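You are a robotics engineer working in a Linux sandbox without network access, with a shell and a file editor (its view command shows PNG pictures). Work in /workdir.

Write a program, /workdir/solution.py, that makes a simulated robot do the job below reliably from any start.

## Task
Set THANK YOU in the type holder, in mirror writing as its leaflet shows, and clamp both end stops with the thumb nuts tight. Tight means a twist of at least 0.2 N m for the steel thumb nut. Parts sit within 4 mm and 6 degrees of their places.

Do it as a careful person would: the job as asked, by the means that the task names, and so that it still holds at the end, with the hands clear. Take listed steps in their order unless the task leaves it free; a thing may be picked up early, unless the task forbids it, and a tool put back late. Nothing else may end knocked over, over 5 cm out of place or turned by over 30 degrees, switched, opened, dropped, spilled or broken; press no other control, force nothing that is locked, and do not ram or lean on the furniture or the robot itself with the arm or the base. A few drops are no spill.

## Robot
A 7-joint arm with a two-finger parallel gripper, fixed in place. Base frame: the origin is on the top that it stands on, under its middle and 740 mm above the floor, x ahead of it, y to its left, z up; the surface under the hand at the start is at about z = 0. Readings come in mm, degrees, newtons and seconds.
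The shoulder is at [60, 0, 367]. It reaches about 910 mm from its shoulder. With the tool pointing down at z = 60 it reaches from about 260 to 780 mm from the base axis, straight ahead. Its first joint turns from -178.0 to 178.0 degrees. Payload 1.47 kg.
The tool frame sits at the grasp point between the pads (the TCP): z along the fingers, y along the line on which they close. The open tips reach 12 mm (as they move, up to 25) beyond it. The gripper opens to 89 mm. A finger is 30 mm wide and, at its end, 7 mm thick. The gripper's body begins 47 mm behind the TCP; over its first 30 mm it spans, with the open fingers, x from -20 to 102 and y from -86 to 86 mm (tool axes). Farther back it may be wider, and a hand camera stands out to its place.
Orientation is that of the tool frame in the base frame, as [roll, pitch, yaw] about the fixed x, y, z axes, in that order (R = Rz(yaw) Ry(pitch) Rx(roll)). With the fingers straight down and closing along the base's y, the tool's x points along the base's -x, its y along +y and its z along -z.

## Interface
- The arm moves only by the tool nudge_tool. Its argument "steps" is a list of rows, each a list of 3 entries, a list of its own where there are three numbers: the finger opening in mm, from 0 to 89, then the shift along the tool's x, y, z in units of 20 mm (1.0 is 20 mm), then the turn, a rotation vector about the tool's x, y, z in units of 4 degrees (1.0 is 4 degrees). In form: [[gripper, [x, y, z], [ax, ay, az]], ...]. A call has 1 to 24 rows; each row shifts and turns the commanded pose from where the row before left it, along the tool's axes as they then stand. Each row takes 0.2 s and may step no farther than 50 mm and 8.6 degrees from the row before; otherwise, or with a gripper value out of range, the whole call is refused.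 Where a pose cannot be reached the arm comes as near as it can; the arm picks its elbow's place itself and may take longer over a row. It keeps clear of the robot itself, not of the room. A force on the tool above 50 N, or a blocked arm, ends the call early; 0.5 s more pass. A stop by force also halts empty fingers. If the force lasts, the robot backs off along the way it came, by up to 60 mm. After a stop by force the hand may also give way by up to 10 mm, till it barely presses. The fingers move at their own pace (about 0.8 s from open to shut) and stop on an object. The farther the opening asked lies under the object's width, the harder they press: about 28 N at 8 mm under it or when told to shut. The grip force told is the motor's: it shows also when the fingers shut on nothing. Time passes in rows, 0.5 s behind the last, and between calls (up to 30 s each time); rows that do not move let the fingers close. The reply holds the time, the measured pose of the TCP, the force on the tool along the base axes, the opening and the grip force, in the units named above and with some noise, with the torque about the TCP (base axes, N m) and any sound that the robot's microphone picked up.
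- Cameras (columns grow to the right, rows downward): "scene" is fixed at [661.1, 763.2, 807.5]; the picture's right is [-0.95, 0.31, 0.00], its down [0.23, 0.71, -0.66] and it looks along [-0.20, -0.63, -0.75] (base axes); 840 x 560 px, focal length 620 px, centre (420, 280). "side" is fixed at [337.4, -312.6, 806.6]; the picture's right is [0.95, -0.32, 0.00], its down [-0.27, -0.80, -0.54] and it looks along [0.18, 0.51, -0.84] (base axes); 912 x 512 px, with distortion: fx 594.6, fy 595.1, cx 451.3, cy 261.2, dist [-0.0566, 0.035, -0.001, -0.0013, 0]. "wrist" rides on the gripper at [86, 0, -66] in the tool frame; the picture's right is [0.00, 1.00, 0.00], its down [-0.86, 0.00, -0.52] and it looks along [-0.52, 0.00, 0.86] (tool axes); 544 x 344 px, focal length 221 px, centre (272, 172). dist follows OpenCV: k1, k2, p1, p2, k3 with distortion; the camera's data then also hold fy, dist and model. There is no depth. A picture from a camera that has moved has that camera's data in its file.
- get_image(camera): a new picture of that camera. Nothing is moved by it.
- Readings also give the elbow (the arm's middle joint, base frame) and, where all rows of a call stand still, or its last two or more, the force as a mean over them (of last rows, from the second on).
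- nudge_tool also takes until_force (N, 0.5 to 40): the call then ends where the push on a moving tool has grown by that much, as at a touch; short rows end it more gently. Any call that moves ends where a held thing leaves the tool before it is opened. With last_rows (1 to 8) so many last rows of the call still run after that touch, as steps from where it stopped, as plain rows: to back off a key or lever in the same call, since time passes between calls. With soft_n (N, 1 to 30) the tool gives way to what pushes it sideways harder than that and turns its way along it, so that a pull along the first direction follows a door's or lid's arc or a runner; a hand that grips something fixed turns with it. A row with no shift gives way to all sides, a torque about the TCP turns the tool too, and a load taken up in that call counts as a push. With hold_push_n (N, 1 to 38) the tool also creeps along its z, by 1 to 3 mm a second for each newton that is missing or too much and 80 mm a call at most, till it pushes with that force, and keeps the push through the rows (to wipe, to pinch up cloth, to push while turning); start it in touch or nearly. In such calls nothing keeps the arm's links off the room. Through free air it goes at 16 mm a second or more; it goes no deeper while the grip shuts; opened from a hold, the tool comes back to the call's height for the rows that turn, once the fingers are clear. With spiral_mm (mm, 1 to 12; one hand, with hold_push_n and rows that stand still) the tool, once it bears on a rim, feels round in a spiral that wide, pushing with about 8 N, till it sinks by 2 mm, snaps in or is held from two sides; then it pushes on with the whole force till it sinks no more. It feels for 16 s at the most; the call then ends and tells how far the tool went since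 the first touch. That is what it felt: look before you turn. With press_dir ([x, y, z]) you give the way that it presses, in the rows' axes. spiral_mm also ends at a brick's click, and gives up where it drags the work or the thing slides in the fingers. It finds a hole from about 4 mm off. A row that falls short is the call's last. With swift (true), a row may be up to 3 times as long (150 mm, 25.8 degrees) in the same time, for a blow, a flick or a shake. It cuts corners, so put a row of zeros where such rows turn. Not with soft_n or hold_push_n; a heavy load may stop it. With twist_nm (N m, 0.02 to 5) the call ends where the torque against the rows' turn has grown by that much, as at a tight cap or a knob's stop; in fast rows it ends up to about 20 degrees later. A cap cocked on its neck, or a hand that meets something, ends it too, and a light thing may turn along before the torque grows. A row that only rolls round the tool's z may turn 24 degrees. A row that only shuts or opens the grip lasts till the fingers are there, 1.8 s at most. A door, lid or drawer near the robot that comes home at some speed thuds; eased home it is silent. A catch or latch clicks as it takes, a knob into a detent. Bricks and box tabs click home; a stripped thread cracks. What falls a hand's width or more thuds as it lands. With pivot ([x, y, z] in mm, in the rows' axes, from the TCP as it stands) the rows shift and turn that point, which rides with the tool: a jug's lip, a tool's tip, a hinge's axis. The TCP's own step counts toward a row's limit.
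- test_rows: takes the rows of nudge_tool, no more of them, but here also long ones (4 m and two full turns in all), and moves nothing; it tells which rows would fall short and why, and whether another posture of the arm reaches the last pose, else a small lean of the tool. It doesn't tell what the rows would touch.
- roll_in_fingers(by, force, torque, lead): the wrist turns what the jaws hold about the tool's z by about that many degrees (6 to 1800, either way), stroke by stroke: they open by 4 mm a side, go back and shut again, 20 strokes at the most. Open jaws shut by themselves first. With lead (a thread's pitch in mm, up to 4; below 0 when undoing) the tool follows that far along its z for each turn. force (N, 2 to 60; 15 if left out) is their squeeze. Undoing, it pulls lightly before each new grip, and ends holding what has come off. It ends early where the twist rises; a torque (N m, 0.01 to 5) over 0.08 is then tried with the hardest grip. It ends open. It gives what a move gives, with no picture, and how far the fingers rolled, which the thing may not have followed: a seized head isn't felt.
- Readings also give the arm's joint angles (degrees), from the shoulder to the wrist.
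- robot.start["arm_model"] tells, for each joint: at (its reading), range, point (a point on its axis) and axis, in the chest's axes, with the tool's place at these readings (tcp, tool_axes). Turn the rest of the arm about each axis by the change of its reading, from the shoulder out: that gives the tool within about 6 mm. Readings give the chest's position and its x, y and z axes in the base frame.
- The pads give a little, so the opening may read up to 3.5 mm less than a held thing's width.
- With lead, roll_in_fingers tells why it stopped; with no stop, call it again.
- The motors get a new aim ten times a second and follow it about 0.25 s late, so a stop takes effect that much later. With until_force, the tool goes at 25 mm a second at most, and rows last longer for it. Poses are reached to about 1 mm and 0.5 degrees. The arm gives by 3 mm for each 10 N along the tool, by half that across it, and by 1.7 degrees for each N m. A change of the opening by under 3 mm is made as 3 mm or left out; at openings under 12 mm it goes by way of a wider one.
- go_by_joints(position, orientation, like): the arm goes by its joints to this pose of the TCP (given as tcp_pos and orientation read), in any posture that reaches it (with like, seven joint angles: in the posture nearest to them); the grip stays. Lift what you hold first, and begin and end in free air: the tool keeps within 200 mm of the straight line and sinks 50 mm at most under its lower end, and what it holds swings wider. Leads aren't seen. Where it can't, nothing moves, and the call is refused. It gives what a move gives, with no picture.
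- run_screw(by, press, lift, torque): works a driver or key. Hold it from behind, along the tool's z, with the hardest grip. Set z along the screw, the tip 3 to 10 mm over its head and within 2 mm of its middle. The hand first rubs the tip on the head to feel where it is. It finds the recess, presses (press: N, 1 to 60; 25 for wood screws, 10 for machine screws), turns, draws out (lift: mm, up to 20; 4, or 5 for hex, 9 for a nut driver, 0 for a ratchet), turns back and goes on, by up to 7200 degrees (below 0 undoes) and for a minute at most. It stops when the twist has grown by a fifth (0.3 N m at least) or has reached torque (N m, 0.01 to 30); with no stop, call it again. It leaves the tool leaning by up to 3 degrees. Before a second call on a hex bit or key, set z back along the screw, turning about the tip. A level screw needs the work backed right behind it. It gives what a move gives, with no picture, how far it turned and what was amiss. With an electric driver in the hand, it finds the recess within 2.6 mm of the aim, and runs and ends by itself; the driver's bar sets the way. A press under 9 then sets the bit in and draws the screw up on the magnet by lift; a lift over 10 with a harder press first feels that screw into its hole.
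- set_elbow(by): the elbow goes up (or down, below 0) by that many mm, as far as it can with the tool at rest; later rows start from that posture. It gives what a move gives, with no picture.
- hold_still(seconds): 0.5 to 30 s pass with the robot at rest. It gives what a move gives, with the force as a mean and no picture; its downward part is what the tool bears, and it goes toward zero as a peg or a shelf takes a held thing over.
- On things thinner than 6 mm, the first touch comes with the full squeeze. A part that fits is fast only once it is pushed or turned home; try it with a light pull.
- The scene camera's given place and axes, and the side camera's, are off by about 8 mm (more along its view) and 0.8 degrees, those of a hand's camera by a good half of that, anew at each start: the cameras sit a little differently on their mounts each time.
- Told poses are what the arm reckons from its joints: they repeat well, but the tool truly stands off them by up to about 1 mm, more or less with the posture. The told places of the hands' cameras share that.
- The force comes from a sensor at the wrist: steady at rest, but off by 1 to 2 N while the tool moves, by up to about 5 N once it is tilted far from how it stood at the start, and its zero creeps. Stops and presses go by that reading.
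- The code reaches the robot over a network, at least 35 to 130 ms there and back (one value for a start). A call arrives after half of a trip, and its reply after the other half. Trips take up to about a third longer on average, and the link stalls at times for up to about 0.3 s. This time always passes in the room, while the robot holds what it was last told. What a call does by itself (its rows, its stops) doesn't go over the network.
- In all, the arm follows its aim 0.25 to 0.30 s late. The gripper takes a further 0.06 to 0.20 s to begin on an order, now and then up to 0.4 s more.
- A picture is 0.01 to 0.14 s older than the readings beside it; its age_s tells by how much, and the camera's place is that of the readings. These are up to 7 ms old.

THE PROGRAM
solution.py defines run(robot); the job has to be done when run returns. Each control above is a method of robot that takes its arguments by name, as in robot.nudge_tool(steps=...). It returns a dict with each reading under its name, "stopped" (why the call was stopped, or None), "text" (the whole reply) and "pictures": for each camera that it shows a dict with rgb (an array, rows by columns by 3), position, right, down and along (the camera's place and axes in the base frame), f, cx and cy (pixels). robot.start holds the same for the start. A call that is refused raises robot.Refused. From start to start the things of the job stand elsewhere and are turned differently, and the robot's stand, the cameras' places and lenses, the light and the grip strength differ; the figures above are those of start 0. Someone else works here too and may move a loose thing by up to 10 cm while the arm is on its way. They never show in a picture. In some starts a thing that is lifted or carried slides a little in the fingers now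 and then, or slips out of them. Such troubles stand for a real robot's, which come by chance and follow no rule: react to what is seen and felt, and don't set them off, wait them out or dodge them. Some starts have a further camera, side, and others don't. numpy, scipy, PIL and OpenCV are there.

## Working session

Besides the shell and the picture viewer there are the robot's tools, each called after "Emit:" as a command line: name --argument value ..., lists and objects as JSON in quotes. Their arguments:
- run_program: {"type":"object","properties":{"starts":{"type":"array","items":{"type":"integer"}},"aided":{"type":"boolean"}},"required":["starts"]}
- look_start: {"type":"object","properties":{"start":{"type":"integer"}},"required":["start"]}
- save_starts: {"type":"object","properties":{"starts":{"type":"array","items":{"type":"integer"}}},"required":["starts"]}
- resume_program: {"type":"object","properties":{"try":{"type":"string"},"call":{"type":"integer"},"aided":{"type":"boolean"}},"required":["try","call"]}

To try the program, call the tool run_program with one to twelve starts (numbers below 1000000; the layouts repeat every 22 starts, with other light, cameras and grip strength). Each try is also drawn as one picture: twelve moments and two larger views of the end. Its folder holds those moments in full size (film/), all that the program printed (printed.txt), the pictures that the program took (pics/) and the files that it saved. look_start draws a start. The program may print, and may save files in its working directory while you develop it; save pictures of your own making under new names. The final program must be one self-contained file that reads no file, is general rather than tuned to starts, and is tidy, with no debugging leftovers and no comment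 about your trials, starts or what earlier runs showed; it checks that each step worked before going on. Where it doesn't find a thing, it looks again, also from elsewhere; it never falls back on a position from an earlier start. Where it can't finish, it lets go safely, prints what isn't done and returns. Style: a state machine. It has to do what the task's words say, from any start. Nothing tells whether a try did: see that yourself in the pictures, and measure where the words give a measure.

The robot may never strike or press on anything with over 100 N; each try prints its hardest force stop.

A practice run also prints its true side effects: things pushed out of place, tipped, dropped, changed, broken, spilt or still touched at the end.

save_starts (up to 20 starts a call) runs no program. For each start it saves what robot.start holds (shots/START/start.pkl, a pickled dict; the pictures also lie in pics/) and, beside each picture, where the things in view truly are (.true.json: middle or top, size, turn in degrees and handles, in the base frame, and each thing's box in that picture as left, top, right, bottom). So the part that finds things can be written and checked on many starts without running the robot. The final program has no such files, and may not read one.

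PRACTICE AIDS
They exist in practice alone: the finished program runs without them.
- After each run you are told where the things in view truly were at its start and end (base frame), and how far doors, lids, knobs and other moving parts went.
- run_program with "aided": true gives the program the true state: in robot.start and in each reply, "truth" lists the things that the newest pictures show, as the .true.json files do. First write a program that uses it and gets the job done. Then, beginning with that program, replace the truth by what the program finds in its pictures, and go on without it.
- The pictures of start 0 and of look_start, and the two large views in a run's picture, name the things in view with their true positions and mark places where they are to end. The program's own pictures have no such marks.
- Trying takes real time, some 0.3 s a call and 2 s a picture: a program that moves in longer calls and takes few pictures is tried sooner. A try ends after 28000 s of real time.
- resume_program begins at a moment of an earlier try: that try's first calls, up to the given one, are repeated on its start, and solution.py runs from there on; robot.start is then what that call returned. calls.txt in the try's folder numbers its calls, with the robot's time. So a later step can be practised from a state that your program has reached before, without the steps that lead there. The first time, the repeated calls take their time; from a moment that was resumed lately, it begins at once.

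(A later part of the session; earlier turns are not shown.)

```bash
cd /workdir; sed -n 1,300p dev/src/80_job.py
```

```text
# ---------------------------------------------------------------- the job

SETBACKS_PER_PART, SETBACKS_IN_ALL = 20, 120
AROUND = range(0, 360, 30)
STROKE = 216


class Job:
    """The state machine: each state is a method that returns the next one."""

    def __init__(self, robot):
        self.arm, self.room = Arm(robot), Room()
        self.planner = Planner(self.arm, self.room)
        self.troubles = []      # all that has not worked at once
        self.setbacks = 0       # how often that was since the last part was set
        self.misses = 0         # grasps of this part that came to nothing
        self.doubt = False      # whether what has been set needs looking over
        self.measured = False   # whether the holder has been measured anew for the part in the hand
        self.overviews = []     # pictures that have not yet been gone through for loose things
        self.thing = None       # the part that is being fetched or sought
        self.leads = []         # points at which it may lie
        self.traces = {}        # where parts went missing
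        self.sought = set()     # parts for which the whole table has been searched
        self.grasp = None
        self.as_gripped = None  # a picture of it in the fingers, and its pixels
        self.seat = None        # its pose to be in the holder's frame

    def run(self):
        state = self.survey
        while state is not None:
            dbg(state.__name__, self.thing and self.thing.name, self.arm.pose)  #D
            globals().get('STATE', [0])[0] = f"{state.__name__} {self.thing and self.thing.name}"  #D
            try:
                state = state()
            except Slipped:
                state = self.lost
            except (Stuck, self.arm.robot.Refused) as reason:
                state = self.give_up(reason)
        for trouble, count in collections.Counter(self.troubles).items():
            print(f"On the way: {trouble} ({count}x).")

    # ------------------------------------------------------------ helpers

    def setback(self, reason, state):
        """Counts something that didn't work, and goes on with the state that mends it."""
        dbg('!', len(self.room.built), reason)  #D
        self.setbacks += 1
        self.troubles.append(reason)
        if self.setbacks > SETBACKS_PER_PART or len(self.troubles) > SETBACKS_IN_ALL:
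            raise Stuck(reason)
        return state

    def place(self):
        return next(place for name, place in self.room.todo() if name == self.thing.name)

    def go(self, options):
        """Goes to the first of these (pose, joints) that there is a way to."""
        obstacles = self.room.obstacles()
        if not obstacles.hand_clear(self.arm.pose, self.arm.width):
            self.arm.slide(backed_off(self.arm.aim, 40))
        return any(self.arm.travel(pose, joints, obstacles) for pose, joints in itertools.islice(options, 6))

    def views_of(self, target, distance, *sides, slant=15):
        """A picture of a point from each of these ranges of headings that the hand can get to."""
        obstacles, views = self.room.obstacles(), []
        for headings in sides:
            if any(self.go(self.arm.viewpoints(target, distance + more, slant, obstacles, headings))
                   for more in (0, 35, 70, 110)):
                views.append(self.arm.look())
        return views

    def views_round(self, target, distance, count, slant=15):
        first = yaw_of(self.arm.pose) + 25 * self.setbacks
        sides = (first + 360 * i / count + np.array([0, 25, -25, 50, -50]) for i in range(count))
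        return self.views_of(target, distance, *sides, slant=slant)

    def sweep(self, middle=None):
        """Pictures from high up, to both sides of a point or of the leaflet; after a setback, from other places."""
        ahead = (apply(self.room.leaflet, 96 * X) if middle is None else middle)[:2] - SHOULDER
        bearings = np.degrees(np.arctan2(ahead[1], ahead[0])) + np.linspace(-62, 62, 5)
        radius = (420, 480, 360)[self.setbacks % 3]
        views = []
        for index in sorted(range(5), reverse=self.arm.joints[0] > bearings[2]):
            poses = [shift(SHOULDER, 0) @ turn(Z, np.clip(bearings[index], -limit, limit)) @ shift(radius, 0, 330)
                     @ hand_down(-90 if index > 2 else 90, 18) for limit in (112, 100, 88)]
            if self.go(self.arm.reachable(poses, self.room.obstacles())):
                views.append(self.arm.look())
        return views

    def views_of_holder(self):
        """A picture of the holder from each of its long sides."""
        holder, views = self.room.holder, []
        for side in yaw_of(holder) + np.array([90, 270]):
            views += (self.views_of(apply(holder, 30 * Z), 200, side + np.array([0, 20, -20]))
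                      or self.views_of(apply(holder, 30 * Z), 250, side + np.array([45, -45, 70, -70])))
        return views

    def measure_holder(self):
        """Finds the holder anew after it has moved; False if it wasn't found."""
        views = self.views_round(self.room.holder[:3, 3], 300, 3)
        holder, score = find_holder(views, near=self.room.holder, reach=120) if views else (None, 0)
        dbg('  holder about', holder, score)  #D
        holder = fit_holder(views, holder, (16, 8, 3)) if score > 0.3 else None
        if holder is not None:
            self.room.holder = holder
            closer = fit_holder(self.views_of_holder(), holder)
            self.room.holder = holder if closer is None else closer
        dbg('  holder anew', holder, self.room.holder)  #D
        return holder is not None

    def seen_in_place(self, views, name, place):
        """True if the part shows in its place; where the pictures at hand don't show it, more are added."""
        if not self.room.shows(views, name, place):
            views += self.views_round((self.room.holder @ place)[:3, 3], 160, 2)
        return self.room.shows(views, name, place)

    def tool_at(self, x=0.0, y=0.0, z=0.0):
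        """The tool's pose for the held part standing so far off its place, along the axes of that place."""
        place = self.place()
        return self.room.holder @ place @ shift(x, y, z) @ inverse(place) @ self.seat @ self.grasp.tool

    def nut_grip(self):
        """The tool's pose, at its present heading, for turning the nut on its stud."""
        place = self.room.holder @ self.place()
        return shift(lifted(place @ setting_grasps("nut")[0], 1.5)[:3, 3]) @ hand_down(yaw_of(self.arm.pose))

    def off_place(self):
        """How far the held part is from its place, along the axes of that place."""
        return (inverse(self.room.holder @ self.place()) @ self.arm.pose @ inverse(self.grasp.tool))[:3, 3]

    def lower(self, seated):
        """Lowers the held part, feeling past what it catches on; True if it comes within `seated` of its place."""
        start = self.off_place()
        for attempt, force in enumerate((4, 10, 6, 6, 6)):
            if attempt > 1:
                self.arm.feel_in()
                dbg('! felt', self.thing.name, self.off_place(), self.arm.stopped)  #D
            self.arm.slide(lifted(self.arm.aim, -self.off_place()[2] - 2 - force / 4), 1.2, until_force=force)
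            dbg('  down', self.off_place(), self.arm.force)  #D
            if norm((self.off_place() - start)[:2]) > 6:
                break
            if self.off_place()[2] < seated:
                return True
        return False

    def let_go(self):
        self.arm.load = None
        self.arm.grip(self.arm.width + 10)
        self.arm.slide(backed_off(self.arm.aim, APPROACH))

    # ------------------------------------------------------------ getting to know the table

    def survey(self):
        """Finds the leaflet, by turns with the scene camera and with the hand's, and the holder in front of it."""
        self.arm.slide(lifted(self.arm.aim, max(0, 330 - self.arm.pose[2, 3])), 40)
        self.arm.grip(37)
        scene = View(self.arm.robot.get_image(camera="scene")["pictures"]["scene"])
        middle = scene.point_at(scene.middle, 0)
        self.room.leaflet = self.room.holder = None
        views = self.sweep(middle) if self.setbacks % 2 else [scene]
        self.room.leaflet, score = find_leaflet(views, middle, 500) if views else (None, 0)
        dbg('  leaflet', self.room.leaflet, score)  #D
        if score < 0.4:
            return self.setback("the leaflet was not found", self.survey)
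        self.overviews = self.sweep()
        holder, score = find_holder(self.overviews, self.room.leaflet) if self.overviews else (None, 0)
        dbg('  holder', holder, score, len(self.overviews))  #D
        if score < 0.3:
            return self.setback("the holder was not found", self.survey)
        self.room.holder = holder
        return self.calibrate

    def calibrate(self):
        """Measures the holder, and with it how the hand's camera sits."""
        holder, views = self.room.holder, []
        for x, y, heading, distance in ((70, 0, 90, 230), (0, 60, 0, 200), (-70, 0, 270, 230), (0, -60, 180, 200)):
            headings = yaw_of(holder) + heading + np.array([0, 25, -25])
            views += self.views_of(apply(holder, (x, y, 12)), distance + 15 * self.setbacks, headings)
        mount, holder, error = calibrate(views, self.overviews, holder) if len(views) > 2 else (None, None, np.inf)
        dbg('  calibrated', mount, holder, error, len(views))  #D
        if error > min(0.8 + 0.3 * self.setbacks, 1.4):
            return self.setback("the holder could not be measured", self.survey)
        self.arm.mount, self.room.holder = mount, holder
        self.room.leaflet = find_leaflet(self.overviews, self.room.leaflet[:3, 3], 75)[0]
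        self.room.lid = find_lid(self.overviews + views)
        self.room.map_clutter(self.overviews + views)
        self.overviews += views
        return self.inspect

    def inspect(self):
        """Looks from close by at the next thing that isn't known yet."""
        while self.overviews:
            self.room.notice(self.overviews.pop(0))
        unknown = [thing for thing in self.room.things if thing.name is None and thing.looks < 3]
        if not unknown:
            dbg('  things', *[f"{t.name}{t.pose[:2, 3].round().astype(int).tolist()}" for t in self.room.things])  #D
            return self.choose
        thing = min(unknown, key=lambda thing: gap(thing.pose, self.arm.pose))
        headings = yaw_of(self.arm.pose) + np.arange(90, 271, 30) if thing.looks else AROUND
        thing.looks += 1
        dbg('  look at', thing.pose, thing.looks)  #D
        self.overviews = self.views_of(thing.pose[:3, 3], 190 - 20 * thing.looks, headings)
        return self.inspect

    def make_room(self):
        """Draws the holder a little way, to where the hand can work on all of it."""
        self.arm.grip(46)
        for start, end, joints in itertools.islice(self.planner.pulls(), 4):
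            if self.go([(backed_off(start, APPROACH), joints)]):
                break
        else:
            raise Stuck("the holder stands where the hand cannot work on it")
        dbg('  pull', start, end)  #D
        if self.arm.slide(start, 4, until_force=8):
            self.arm.grip(0)
            self.arm.slide(end, 2)
            for _ in range(2):
                self.arm.slide(shift((end - self.arm.pose)[:2, 3], 0) @ self.arm.aim, 2)
            dbg('  pulled', self.arm.width, self.arm.pose, self.arm.force)  #D
            self.arm.slide(self.arm.pose, 2)
            self.arm.grip(46)
        self.arm.slide(backed_off(self.arm.aim, APPROACH))
        self.arm.grip(37)
        self.measure_holder()
        return self.setback("the holder stands in the way of the hand", self.choose)

    # ------------------------------------------------------------ finding a part again

    def lost(self):
        self.arm.grip(37)
        self.arm.slide(backed_off(self.arm.aim, 30))
        self.thing.pose = self.arm.pose @ inverse(self.grasp.tool)
        self.doubt = True
        return self.setback(f"the {self.thing.name} slipped out of the fingers", self.search)

    def seek(self, name):
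        """Begins the search of the whole table for a part."""
        self.sought.add(name)
        self.thing = Thing(name, self.traces.get(name, self.room.holder))
        self.thing.looks = 1
        return self.search

    def search(self):
        """Looks for a part round where it last was, and then all over the table."""
        name, near = self.thing.name, self.thing.pose[:3, 3] * (1, 1, 0)
        self.room.strike(self.thing)
        self.traces.setdefault(name, self.thing.pose)
        self.overviews = self.views_round(near, 280, 2)
        for view in self.overviews:
            self.room.forget_gone(view)
        self.leads = self.room.find_strays(self.overviews, name, near, 200)
        if not self.leads or self.thing.looks:
            self.overviews += self.sweep()
            self.room.map_clutter(self.overviews)
            self.leads = self.room.find_strays(self.overviews, name, near, 200)
            self.leads += [lead for lead in self.room.find_strays(self.overviews, name, near, 550, berth=5)
                           if abs(lead - near).max() > 195]
            # The robot's plate hides what has rolled under it from above.
            under = np.r_[np.clip(near, PLATE_POINTS.min(0) + 25, PLATE_POINTS.max(0) - 25)[:2], 0]
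            if norm(under - near) < 220:
                self.leads[:0] = self.room.find_strays(self.views_round(under, 220, 4, slant=50), name, under, 90)
        if name == "nut" and (self.thing.looks or self.room.over_holder(self.thing.pose)):
            # Steel doesn't stand out on the holder, so there it is sought by its shape alone.
            stud = self.room.holder @ self.place()
            self.leads += list(apply(stud, [(0, 0, 5), (-24, 0, 5), (-8, 24, -8), (-8, -24, -8)]))
        return self.examine

    def examine(self):
        """Looks from all sides at the next lead, to see if it is the part and how it lies."""
        name = self.thing.name
        if not self.leads:
            return self.setback(f"the {name} was not found", self.inspect)
        lead = self.leads.pop(0)
        views = self.views_round(lead, 140, 3, slant=40)
        if views and any(not clear_of(lead[None], [block(pose, SIZES[lid], 50)]) for lid, pose in self.room.lids()):
            self.room.lid = find_lid(views, self.room.lid)
        for spot in self.room.find_strays(views, name, lead, 40)[:1] + [lead]:
            found, pose = self.room.examine(views, name, spot)
            if found is None:
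                continue
            if found == "nut" and gap(pose, self.room.holder @ self.place()) < 3 and abs(pose[2, 2]) > 0.97:
                return self.return_to_nut
            self.room.enter(found, pose)
            return self.inspect if found == name else self.examine
        return self.examine

    # ------------------------------------------------------------ fetching a part

    def choose(self):
        """Picks what is to be done next."""
        needed = [name for name, _ in self.room.todo()]
        for name in self.room.missing():
            if name in BRASS and name not in self.sought:
                return self.seek(name)
        in_the_way = [thing for thing in self.room.things if thing.name in needed and self.room.over_holder(thing.pose)]
        if in_the_way:
            # The highest first, and of those in the channel the last of the line.
            frame = inverse(self.room.holder)
            self.thing = max(in_the_way, key=lambda thing: apply(frame, thing.pose[:3, 3]) @ (-1, 0, 30))
            return self.approach
```

```bash
cd /workdir; sed -n 300,580p dev/src/80_job.py
```

```text
            return self.approach
        known = [thing for thing in self.room.things if [thing.name] == needed[:1]]
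        if needed and not known:
            return self.seek(needed[0])
        if self.doubt:
            return self.review
        if not needed:
            return self.finish
        if not self.planner.workable(self.room.holder):
            return self.make_room
        self.thing = min(known, key=lambda thing: (thing.standing(), gap(thing.pose, self.arm.pose)))
        return self.approach

    def approach(self):
        """Brings the open hand before the part and, unless that is hidden from there, measures where it is now."""
        thing, passed_over = self.thing, self.misses // 2
        direct = self.planner.direct_grasps(thing, self.place()) if thing.name == self.room.todo()[0][0] else []
        grasps = itertools.chain(direct, self.planner.fetching_grasps(thing))
        for self.grasp in itertools.islice(grasps, passed_over, passed_over + 15):
            hand = thing.pose @ self.grasp.tool
            if abs(self.grasp.opening - self.arm.opening) > 1:
                self.arm.grip(self.grasp.opening)
            if self.go([(backed_off(hand, APPROACH), self.grasp.joints)]) and self.arm.can_slide(hand):
                break
        else:
            self.misses = 0
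            return self.setback(f"the {thing.name} cannot be reached", self.free_up)
        view, before = self.arm.look(), thing.pose
        if not in_sight(view.place, before[:3, 3]):
            return self.take
        score, pose = self.room.measure(view, thing.name, before)
        dbg('  measured', score, inverse(before) @ pose, self.grasp.direct, self.grasp.opening, self.grasp.lean)  #D
        if score > (GOOD_FIT[thing.name] if thing.standing() else FAIR_FIT):
            self.misses += 1
            return self.setback(f"the {thing.name} is no longer where it was seen", self.search)
        thing.pose = pose
        if gap(before, pose) > 3 or norm(turn_between(before, pose)) > 6:
            self.misses += 1
            return self.setback(f"the {thing.name} has moved", self.approach)
        return self.take

    def free_up(self):
        """Looks at what hems a part in; a neighbour that is needed anyway may be put aside."""
        near = self.room.neighbours(self.thing)
        views = near and self.views_round(self.thing.pose[:3, 3], 150, 3, slant=30)
        if not views:
            return self.search
        for other in near:
            self.room.remeasure(views, other)
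        movable = [other for other in self.room.neighbours(self.thing)
                   if other.name in dict(self.room.todo()) and any(self.planner.fetching_grasps(other))]
        if not movable or any(self.planner.fetching_grasps(self.thing)):
            return self.search
        self.thing = movable[0]
        return self.approach

    def miss(self, reason, state):
        """Lets go of a grasp that came to nothing."""
        self.misses += 1
        self.arm.grip(self.grasp.opening)
        self.arm.slide(backed_off(self.thing.pose @ self.grasp.tool, APPROACH))
        return self.setback(reason, state)

    def take(self):
        """Grips the part, measures how it sits in the fingers, and lifts it."""
        name, hand = self.thing.name, self.thing.pose @ self.grasp.tool
        self.arm.slide(backed_off(hand, 30))
        if not self.arm.slide(hand, 4, until_force=6):
            return self.miss(f"the fingers met something beside the {name}", self.free_up)
        self.arm.grip(0)
        if self.arm.width < 10:
            return self.miss(f"the fingers shut on nothing in place of the {name}", self.search)
        tool = self.grasp.tool @ shift(0, 0, (inverse(hand) @ self.arm.pose)[2, 3])
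        if self.grasp.direct:
            view, held = self.arm.look(), self.arm.pose @ inverse(tool)
            patch = Patch(view, view.mask(apply(held, body(name)), 4), self.room.solids(but=self.thing.pose))
            score, pose = fit([patch], name, lambda v: self.arm.pose @ shift(v[0], v[1], 0) @ inverse(tool), 2)
            thinner = width_across(name, tool) - self.arm.width
            dbg('  gripped', thinner, score, (inverse(self.arm.pose) @ pose)[:3, 3] - inverse(tool)[:3, 3])  #D
            if name == "nut" and score > GOOD_FIT[name]:
                # Bright steel mirrors the table; the grip's width has to tell.
                score, pose = 0, held
            if abs(thinner) > 2.5 or gap(held, pose) > 2.5 or score > FAIR_FIT:
                return self.miss(f"the {name} does not sit right in the fingers", self.approach)
            tool = inverse(pose) @ self.arm.pose
            self.as_gripped = view, view.mask(apply(pose, body(name)), 1)
        self.grasp = self.grasp._replace(tool=tool)
        self.room.strike(self.thing)
        self.traces.pop(name, None)
        self.misses, self.measured = 0, False
        self.arm.load = np.vstack([apply(inverse(tool), body(name)) + slid * Z for slid in (0, SLIDE)])
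        rise = np.vstack([apply(lifted(hand, by), points) for by in (15, 30, 45)
                          for points in (hand_points(round(self.arm.width)), self.arm.load)])
        self.arm.slide(lifted(hand, 45) if clear_of(rise, [PLATE, CORNER]) else backed_off(hand, APPROACH), 12)
        return self.carry if self.grasp.direct else self.setback(f"the {name} lies awkwardly", self.set_down)

    def set_down(self):
        """Puts the held part on a free spot, from where it can be taken with a better grasp."""
        choices = (self.planner.set_downs(self.thing.name, self.grasp, place) for place in (self.place(), None))
        if not any(map(self.go, choices)):
            raise Stuck(f"there is no free spot for the {self.thing.name}")
        self.arm.slide(lifted(self.arm.aim, -40), 2, until_force=3)
        self.thing.pose = self.arm.pose @ inverse(self.grasp.tool)
        dbg('  put', self.thing.pose, self.thing.pose[2, :3])  #D
        self.let_go()
        self.leads = [self.thing.pose[:3, 3]]
        return self.examine

    # ------------------------------------------------------------ setting it

    def carry(self):
        """Brings the part above its place, and checks both."""
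        name, place = self.thing.name, self.place()
        planned = min(setting_grasps(name), key=lambda tool: norm(tool - self.grasp.tool))
        seats = self.planner.seats(name, place, planned, self.room.holder, self.room.obstacles([]))
        for self.seat, joints in sorted(seats, key=lambda seat: abs(seat[1][6])):
            if self.go([(self.tool_at(z=hover_height(name, place)), joints)]):
                break
        else:
            return self.setback(f"there is no way to the place of the {name}", self.set_down)
        view = self.arm.look()
        if has_slid(*self.as_gripped, view):
            return self.setback(f"the {name} has slid in the fingers", self.set_down)
        view.usable &= ~view.mask(apply(self.arm.pose, self.arm.load), 4)
        holder = fit_holder([view], self.room.holder)
        dbg('  holder', None if holder is None else inverse(self.room.holder) @ holder)  #D
        if holder is not None and gap(holder, self.room.holder) < (5 if self.measured else 3):
            self.room.holder = holder
        elif not self.measured:
            self.measured = self.measure_holder()
            return self.setback("the holder is not where it was", self.carry)
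        return {"stop": self.insert_stop, "nut": self.insert_nut}.get(name, self.insert_type)

    def withdraw(self):
        """Takes a part that doesn't go in out again, to grip it anew."""
        self.arm.slide(lifted(self.arm.aim, hover_height(self.thing.name, self.place()) - self.off_place()[2]), 5)
        self.doubt = True
        return self.setback(f"the {self.thing.name} does not go into its place", self.set_down)

    def insert_type(self):
        """Lowers a type into the channel a little short of the line, then slides it up to its neighbour."""
        self.arm.slide(self.tool_at(x=-4, z=30))
        self.arm.slide(self.tool_at(x=-4, z=14), 6)
        if not self.lower(3):
            return self.withdraw
        _, y, z = self.off_place()
        self.arm.slide(self.tool_at(0.3, y, z + 0.3), 1)
        dbg('  slid', self.off_place(), self.arm.force)  #D
        self.let_go()
        return self.check

    def insert_stop(self):
        """Brings a stop up to the end of the line, then lowers it over its stud."""
        self.arm.slide(self.tool_at(x=3, z=38))
        self.arm.slide(self.tool_at(x=3, z=28), 4)
        self.arm.slide(self.tool_at(z=28), 1.5)
        if not self.lower(2):
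            return self.withdraw
        self.let_go()
        return self.check

    def insert_nut(self):
        self.arm.slide(self.tool_at(z=15), 4)
        if not self.lower(8):
            return self.withdraw
        self.arm.load = None
        return self.run_down

    def return_to_nut(self):
        """Goes to a nut that sits on its stud already."""
        self.arm.grip(36)
        above, obstacles = lifted(self.nut_grip(), 30), self.room.obstacles()
        poses = (above @ turn(Z, angle) for angle in (0, 180))
        if not self.go(self.arm.reachable(poses, obstacles)):
            raise Stuck("there is no way to a nut on its stud")
        if not self.arm.slide(self.nut_grip(), 3, until_force=6):
            self.arm.slide(lifted(self.arm.aim, APPROACH))
            return self.setback("the fingers met something beside a nut", self.search)
        return self.run_down

    def regrip_nut(self):
        """Opens, turns the hand back and shuts on the nut again; gives the twist that the grip alone makes."""
        self.arm.grip(36)
        self.arm.roll(-self.arm.joints[6] - STROKE / 2)
        self.arm.aim = self.arm.pose
        self.arm.slide(self.nut_grip(), 5)
        zero = self.arm.twist
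        self.arm.grip(0)
        return self.arm.twist - zero

    def run_down(self):
        """Turns the nut down its thread, stroke by stroke, until it bears on the stop."""
        for _ in range(18):
            self.regrip_nut()
            if not self.arm.roll(STROKE, sink=0.1, twist_nm=0.12):
                dbg('  strokes', _ + 1)  #D
                return self.tighten
        self.let_go()
        return self.setback("a nut does not take its thread", self.search)

    def tighten(self):
        """Twists the nut slowly until the wrist has twice felt well over 0.2 N m, then feels how high it stands."""
        felt = 0
        for twist in (0.4, 0.4, 0.33, 0.33, 0.29, 0.29, 0.26, 0.26, 0.23, 0.23, 0.23):
            if felt < 2:
                more = max(twist - self.regrip_nut(), 0.1)
                start = self.arm.joints[6]  #D
                felt += not self.arm.roll(48, 4, twist_nm=more) and "torque" in self.arm.stopped
                dbg('  proof', twist, felt, self.arm.joints[6] - start, more)  #D
        self.arm.grip(36)
        self.arm.slide(lifted(self.arm.aim, 16))
        self.arm.grip(13)
        self.arm.slide(lifted(self.arm.aim, -10), 1.2, until_force=3)
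        height = self.arm.pose[2, 3] - finger_reach(13) - self.place()[2, 3] - SIZES["nut"][2] / 2
        dbg('  height', height)  #D
        self.arm.slide(lifted(self.arm.aim, 8))
        if not felt or height > 3:
            return self.setback("a nut does not come tight", self.run_down)
        self.arm.grip(37)
        self.arm.slide(lifted(self.arm.aim, 35))
        return self.check

    # ------------------------------------------------------------ checking

    def check(self):
        """Makes sure from a picture that the part sits in its place."""
        name, views, built = self.thing.name, [self.arm.look()], self.room.built
        self.thing.pose = self.room.holder @ self.place()
        if not self.seen_in_place(views, name, self.place()):
            self.doubt = True
            return self.setback(f"the {name} is not seen in its place", self.search)
        neighbour_gone = name in BRASS and not all(self.room.shows(views, *part) for part in built[-1:])
        built.append((name, self.place()))
        self.setbacks = 0
        self.doubt |= neighbour_gone or name == "U" or not self.room.todo()
        return self.choose

    def review(self):
        """Looks over all that is set; what is out of place is to be done again, with all that came after it."""
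        self.doubt, built = False, self.room.built
        if not built:
            return self.choose
        views = self.views_of_holder()
        holder = fit_holder(views, self.room.holder)
        if holder is None or gap(holder, self.room.holder) > 2:
            self.measure_holder()
        seen = [self.seen_in_place(views, *part) for part in built]
        dbg('  review', len(views), seen)  #D
        if all(seen):
            return self.choose
        good = seen.index(False)
        self.room.built, reason = built[:good], f"the {built[good][0]} has left its place"
        if built[-1][0] == "nut":
            raise Stuck(reason)
        for name, place in built[good:]:
            offset = self.room.offset_of(views, name, place)
            if offset is not None:
                self.room.enter(name, self.room.holder @ place @ shift(offset, 0, 0))
        self.setbacks, self.sought = 0, set()
        return self.setback(reason, self.choose)

    def finish(self):
        print("THANK YOU is set and both end stops are clamped.")

    def give_up(self, reason):
        """Puts down what the hand holds, draws it clear and tells what is left."""
        dbg('! GIVE UP', reason)  #D
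        with contextlib.suppress(Stuck, Slipped, self.arm.robot.Refused):
            if self.arm.load is not None:
                self.go(self.planner.set_downs(self.thing.name, self.grasp))
                self.arm.slide(lifted(self.arm.aim, -self.arm.pose[2, 3]), 3, until_force=3)
            self.let_go()
        print(f"Not done: {', '.join(name for name, _ in self.room.todo())}; {reason}.")


def run(robot):
    Job(robot).run()
```

```bash
cd /workdir; cat dev/src/65_room.py dev/src/20_parts.py
```

```text
# ---------------------------------------------------------------- what is known of the table

GOOD_FIT = dict.fromkeys(GLYPHS, 0.42) | dict(space=0.36, stop=0.6, nut=0.6)
FAIR_FIT = 0.75


class Room:
    def __init__(self):
        self.leaflet = None
        self.holder = None
        self.lid = None
        self.things = []
        self.built = []
        self.heights = np.zeros((MAP_CELLS, MAP_CELLS), np.float32)
        self.bounds = np.full(MAP_CELLS ** 2, 280, np.float32)

    def todo(self):
        return list(jobs())[len(self.built):]

    def missing(self):
        """The names of the parts that are still needed and aren't listed."""
        needed = collections.Counter(name for name, _ in self.todo())
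        return list(needed - collections.Counter(thing.name for thing in self.things))

    def elsewhere(self, pose):
        """The names of the brass parts, each the only one of its kind, that are known to be well away from a pose."""
        away = [thing.name for thing in self.things if gap(thing.pose, pose) > 45]
        return set(BRASS).intersection(away + [name for name, _ in self.built])

    def strike(self, thing):
        self.things = [other for other in self.things if other is not thing]

    def enter(self, name, pose):
        """Lists a part, in place of what was thought to be there and of where it was thought to be."""
        self.things = [thing for thing in self.things if gap(thing.pose, pose) > (13 if thing.name else 25)
                       and not (thing.name == name and name in BRASS)] + [Thing(name, pose)]

    def fixed(self):
        """(name, pose) of the holder's pieces and of what has been set in it."""
        return [] if self.holder is None else [(name, self.holder @ at) for name, at in HOLDER_PIECES + self.built]

    def lids(self, name="lid"):
        return [] if self.lid is None else [(name, self.lid)]

    def loose(self):
        return [(thing.name, thing.pose) for thing in self.things if thing.name] + self.lids()

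    def solids(self, but=None):
        """(name, pose) of all that is known in detail, except for the part that stands at the pose `but`."""
        return [(name, pose) for name, pose in self.fixed() + self.loose()
                if but is None or name not in PARTS or norm((pose - but)[:3, 3]) > 6]

    def over_holder(self, pose, margin=0):
        return (abs((inverse(self.holder) @ pose)[:2, 3]) < np.array(HOLDER_SIZE[:2]) / 2 + margin).all()

    def obstacles(self, solids=None):
        """What the hand must not touch; of the known solids all, or those given."""
        length, width = LEAFLET_SIZE
        blocks = [] if self.leaflet is None else [
            block(self.leaflet @ LEAFLET_FACE @ shift(length / 2, 0, -15), (length, width, 30), 10),
            block(self.leaflet @ shift(700, 0, 500), (1000, 4000, 2000), 5)]
        blocks += [block(flat(*thing.pose[:2, 3]), (0, 0, 10), 20) for thing in self.things if thing.name is None]
        blocks += [block(pose, SIZES[name], 2) for name, pose in (self.solids() if solids is None else solids)]
        return Obstacles(blocks, self.heights)

    def map_clutter(self, views):
        """Bounds the height of all large things without a model: there is nothing where bare table shows through."""
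        axis = (np.arange(MAP_CELLS) - MAP_CELLS // 2) * MAP_CELL
        cells = grid(axis, axis, (0,))
        for level in (200, 150, 110, 80, 55, 30, 0):
            through = sum(view.sample(view.table, cells + level * Z) for view in views) > 0
            self.bounds[through] = np.minimum(self.bounds[through], level)
        known = [(self.holder, (170, 70)), (self.leaflet @ shift(50, 0, 0), (100, 240)), (shift(0, 40, 0), (190, 225))]
        for pose, half in known + [(pose, (140, 105)) for _, pose in self.lids()]:
            self.bounds[(abs(apply(inverse(pose), cells)[:, :2]) < half).all(1)] = 0
        self.heights = cv2.morphologyEx(self.bounds.reshape(MAP_CELLS, -1), cv2.MORPH_OPEN, np.ones((7, 7)))

    def measure(self, view, name, pose):
        """The misfit and the pose of a part that should stand about at `pose`."""
        pixels = view.mask(apply(pose, body(name)), 5)
        if (pixels & view.usable).sum() < 200:
            return np.inf, pose
        return settle([Patch(view, pixels, self.solids(but=pose))], name, pose)

    def shows(self, views, name, place):
        """True if one of the pictures shows the part in this place in the holder."""
        return any(likeness(view, name, self.holder @ place) > (0.68 if name in GLYPHS else 0.5) for view in views)

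    def offset_of(self, views, name, place):
        """How far along the channel from its place a part stands, in steps of 5 mm; None if it isn't seen there."""
        offsets = (0,) if name in ("stop", "nut") else sorted(range(-25, 26, 5), key=abs)
        return next((x for x in offsets if self.shows(views, name, place @ shift(x, 0, 0))), None)

    def forget_gone(self, view):
        """Strikes off the things in whose place the picture shows bare table."""
        probes = grid((-3, 3), (-3, 3), (0, 5))
        self.things = [thing for thing in self.things if not view.sample(view.table, thing.pose[:3, 3] + probes).all()]

    def notice(self, view):
        """Brings the list of upright loose things up to date with a picture."""
        self.forget_gone(view)
        holder = view.covered(self.fixed() + self.lids(), 3)
        for blob, spot in blobs(view, ~view.table & ~holder):
            halo = grown(blob, 2)
            if (norm(spot[:2] - SHOULDER) > 900 or self.heights[map_cells(spot[None])] > 0
                    or (halo & ~view.usable).any() or halo[[0, -1]].any() or halo[:, [0, -1]].any()):
                continue
            there = [thing for thing in self.things if view.sample(halo, thing.pose[:3, 3])]
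            distance = norm(spot - view.place)
            plain = distance < 250 and view.place[2] > 0.62 * distance
            if plain and not any(thing.name for thing in there) and self.read(view, blob, there):
                continue
            if not there and (view.brass[blob].mean() > 0.5 or not (halo & holder).any()):
                self.things.append(Thing(None, shift(spot)))

    def read(self, view, blob, there):
        """Lists the part that a blob shows, in place of what was thought to be there; False if it isn't plain."""
        readings = recognise(Patch(view, grown(blob, 4), self.solids()))
        score, pose, name = readings[0]
        rival = min(entry[0] for entry in readings if entry[2] != name)
        dbg('    read', name, pose, score, rival)  #D
        if score > GOOD_FIT[name] or rival < 1.15 * score or name in self.elsewhere(pose):
            return False
        self.things = [thing for thing in self.things if thing not in there]
        self.enter(name, pose)
        return True

    def strays(self, view, name):
        """The pixels of lumps in the part's colour that nothing known accounts for."""
        solids, (length, width) = self.solids(), LEAFLET_SIZE
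        parts = view.covered([solid for solid in solids if solid[0] in PARTS], 3)
        line = view.covered([solid for solid in solids if solid[0] in BRASS], -2)
        holder, lid = view.covered(self.fixed(), 2), view.covered(self.lids(), 3)
        face = grid(np.linspace(0, length, 12), np.linspace(-width / 2, width / 2, 12), (0,))
        hidden = parts | view.mask(apply(self.leaflet @ LEAFLET_FACE, face), 4) | view.mask(FOOT_POINTS, 4)
        if name in BRASS:
            odd = grown(view.brass, 2) & ~view.table & ~hidden & ~view.covered(self.lids("lettering"), 0)
        elif name == "stop":
            odd = np.where(holder, view.black, view.dark) & ~grown(view.brass, 4) & (line | ~hidden & ~lid)
        else:
            odd = np.where(lid | line, view.grey & ~view.dark, ~view.table & ~view.brass & ~hidden & ~holder)
        ground = np.pad((view.table | holder | parts | lid) & view.usable, 6)
        found = np.zeros_like(odd)
        for blob, _ in blobs(view, odd):
            if ground[grown(np.pad(blob, 6), 6) & ~grown(np.pad(blob, 6), 2)].mean() > 0.45:
                found |= blob
        return found

    def find_strays(self, views, name, near, reach, berth=0):
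        """Points within reach, and so many map cells off all clutter, at which a stray part shows; the surest first."""
        across = np.arange(-reach, reach, 2 + reach / 100)
        points = grid(across + near[0], across + near[1], (7, 12, 18, 25, 32, 40, 50))
        points = points[~grown(self.heights > 0, berth)[map_cells(points)]
                        & (apply(inverse(self.leaflet), points)[:, 0] < 200)]
        votes, found = np.zeros(len(points)), []
        for view in views:
            blur = 6 * view.focal / view.place[2]
            votes += view.sample(cv2.GaussianBlur(self.strays(view, name).astype(np.float32), (0, 0), blur), points)
        while len(found) < 3 and (votes > 0.55).any():
            found.append(points[votes.argmax()])
            dbg('  stray', found[-1], votes.max())  #D
            votes[norm(points - found[-1], axis=1) < 55] = 0
        return found

    def patches_round(self, views, name, spot):
        """The pieces of these pictures in which a part near this point would show."""
        ball = spot + (norm(SIZES[name]) / 2 + 4) * Rotation.create_group("I").apply((0.36, 0.48, 0.8))
        masks = [(view, view.mask(ball)) for view in views]
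        return [Patch(view, mask, self.solids()) for view, mask in masks if (mask & view.usable).sum() > 300]

    def neighbours(self, thing):
        """The known parts close to one, the nearest first."""
        others = [other for other in self.things if other.name and 0 < gap(other.pose, thing.pose) < 70]
        return sorted(others, key=lambda other: gap(other.pose, thing.pose))

    def remeasure(self, views, thing):
        """Finds a part anew if the pictures don't show it as it is listed."""
        if np.median([self.measure(view, thing.name, thing.pose)[0] for view in views]) > GOOD_FIT[thing.name]:
            self.strike(thing)
            name, pose = self.examine(views, thing.name, thing.pose[:3, 3])
            dbg('! remeasured', thing.name, thing.pose, name, pose)  #D
            self.things.append(Thing(name, pose) if name == thing.name else thing)

    def examine(self, views, name, spot):
        """The name and the pose of the part that lies near a point, any way up: the one sought, or one much like it."""
        for _ in range(2):
            patches = self.patches_round(views, name, spot)
            if not patches:
                return None, None
            score, pose = locate(patches, name, spot)
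            dbg('! examined', name, pose, pose[2, :3], score, len(views))  #D
            spot, off_centre = pose[:3, 3], norm(pose[:3, 3] - spot)
            if off_centre < 10:
                break
        if name in BRASS:
            foot = apply(pose, body(name))[:, 2].min()
            letters = sorted(set(GLYPHS) - self.elsewhere(pose))
            others = sorted(set(self.missing()).intersection(BRASS) - {name})
            rivals = upright_types(patches, letters, np.r_[spot[:2], foot * (foot > 6) + TYPE_HEIGHT / 2])
            rivals += [(*locate(patches, other, spot), other) for other in others]
            rival = min(rivals, key=lambda entry: entry[0], default=(np.inf,))
            if rival[0] < 0.85 * score:
                dbg('! rather', rival[2], rival[1], rival[0])  #D
                score, pose, name = rival
        propped = not clear_of(apply(pose, body(name, 5)), [block(at, SIZES[other], 6) for other, at in self.solids()])
        plausible = propped or np.allclose(pose, lying(name, pose), atol=0.1)
        by_clutter = grown(self.heights > 0, 4)[map_cells(pose[None, :3, 3])].any()
        return (name, pose) if plausible and score < (GOOD_FIT[name] if by_clutter else FAIR_FIT) else (None, None)
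# ---------------------------------------------------------------- the things of the job

# A part's frame lies in its middle: x along the channel, y towards the top of the letter, z up.
LETTER_WIDTHS = dict(T=16, H=16, A=18, N=16, K=18, Y=17, O=18, U=16, E=16, R=17, V=18)
TYPE_HEIGHT = 23
SIZES = {name: (width, 21, TYPE_HEIGHT) for name, width in LETTER_WIDTHS.items()}
SIZES.update(space=(14, 21, 19), stop=(52, 21, 15), nut=(26, 26, 13))
PARTS, BRASS = tuple(SIZES), (*LETTER_WIDTHS, "space")
EITHER_WAY_UP = ("space", "stop")
STOP_HOLE, HOLE_RADIUS, RELIEF = 12, 3.6, 1.5
COLLAR_RADIUS, COLLAR_HEIGHT = 7, 3  # under the nut's knurled disc

# Outlines of the raised letters as seen on the types, in tenths of a mm. E, R and V are not used.
GLYPHS = dict(
    T="-70,82 70,82 70,52 18,52 18,-82 -18,-82 -18,52 -70,52",
    H="-71,82 -34,82 -34,19 34,19 34,82 71,82 71,-82 34,-82 34,-13 -34,-13 -34,-82 -71,-82",
    A="-80,-82 -21,82 21,82 80,-82 43,-82 30,-42 -30,-42 -43,-82 | -21,-12 0,52 21,-12",
    N="-71,-82 -71,82 -36,82 -36,-42 28,82 71,82 71,-82 36,-82 36,40 -27,-82",
    K="76,82 39,82 39,12 -30,82 -70,82 -5,12 -78,-82 -36,-82 22,-10 39,-24 39,-82 76,-82",
    Y="-76,82 -38,82 0,16 38,82 76,82 19,-14 19,-82 -19,-82 -19,-14",
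    O="0,83 30,78 55,64 74,38 81,0 74,-38 55,-64 30,-78 0,-83 -30,-78 -55,-64 -74,-38 -81,0 -74,38 -55,64 -30,78"
      " | 0,54 24,48 39,30 45,0 39,-30 24,-48 0,-54 -24,-48 -39,-30 -45,0 -39,30 -24,48",
    U="-71,82 -35,82 -35,-26 -25,-46 0,-54 25,-46 35,-26 35,82 71,82 71,-28 61,-57 38,-76 0,-83 -38,-76 -61,-57"
      " -71,-28",
    E="-68,-82 -68,-52 31,-52 31,-14 -56,-14 -56,16 31,16 31,52 -63,52 -63,82 68,82 68,-82",
    R="75,82 -25,82 -54,70 -68,42 -66,15 -54,-2 -35,-13 -77,-82 -37,-82 0,-19 38,-19 38,-82 75,-82"
      " | 38,54 38,8 -14,9 -31,22 -31,40 -16,53",
    V="-79,82 -42,82 0,-49 42,82 79,82 18,-82 -18,-82")

# The holder's frame lies on the table under its middle, with x along the channel.
HOLDER_SIZE, HOLDER_BEVEL = (265, 68, 12), 0.45
CHANNEL_FLOOR, STUD_X = 20, 114.7
SIZES.update(lid=(200, 130, 25), lettering=(170, 36, 25))  # the stamped proof that lies beside the leaflet
SIZES.update(base=HOLDER_SIZE, floor=(150.6, 22, 8), wall=(150.6, 5.8, 15), rail=(265, 4, 4), stud=(6, 6, 25))
HOLDER_PIECES = [("base", shift(0, 0, 6)), ("floor", shift(0, 0, 16))] + [
    (name, turn(Z, end) @ shift(middle)) for end in (0, 180)
    for name, middle in (("wall", (0, 13.9, 19.5)), ("rail", (0, 13, 14)), ("stud", (STUD_X, 0, 24.5)))]


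def jobs():
    """(part, its place in the holder's frame), in the leaflet's order. The line runs right to left."""
    line = ["T", "H", "A", "N", "K", "space", "Y", "O", "U"]
    play = 0.2
    edge = (sum(SIZES[name][0] + play for name in line) - play) / 2
    for name in line:
        width, _, height = SIZES[name]
        yield name, shift(edge - width / 2, 0, CHANNEL_FLOOR + height / 2)
        edge -= width + play
    for end in (0, 180):
        yield "stop", turn(Z, end) @ shift(STUD_X - STOP_HOLE, 0, HOLDER_SIZE[2] + SIZES["stop"][2] / 2)
    for end in (0, 180):
        yield "nut", turn(Z, end) @ shift(STUD_X, 0, HOLDER_SIZE[2] + SIZES["stop"][2] + SIZES["nut"][2] / 2)


@functools.lru_cache(maxsize=None)
def body(name, count=2):
    """Points throughout a part, so many along each side."""
    points = grid(*[np.linspace(-side / 2, side / 2, count) for side in SIZES[name]])
    if name == "nut":
        rim = [apply(turn(Z, angle), points[:count] * (1, 0, 1)) for angle in range(0, 360, 30)]
        points = np.vstack([points * (0.6, 0.6, 1), *rim])
    return points


def uprightness(name, pose):
    return abs(pose[2, 2]) if name in EITHER_WAY_UP else pose[2, 2]


def turns_to_right(name, pose):
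    """How many quarter turns it takes to stand a part upright."""
    return round(np.degrees(np.arccos(np.clip(uprightness(name, pose), -1, 1))) / 90)


class Thing:
    """A loose thing; its name is None until it has been seen from close by."""

    def __init__(self, name, pose):
        self.name = name
        self.pose = pose @ turn(X, 180 * (name in EITHER_WAY_UP and pose[2, 2] < 0))
        self.looks = 0

    def standing(self):
        """True if it stands on the table the right way up."""
        return uprightness(self.name, self.pose) > 0.999 and abs(self.pose[2, 3] - SIZES[self.name][2] / 2) < 1
```

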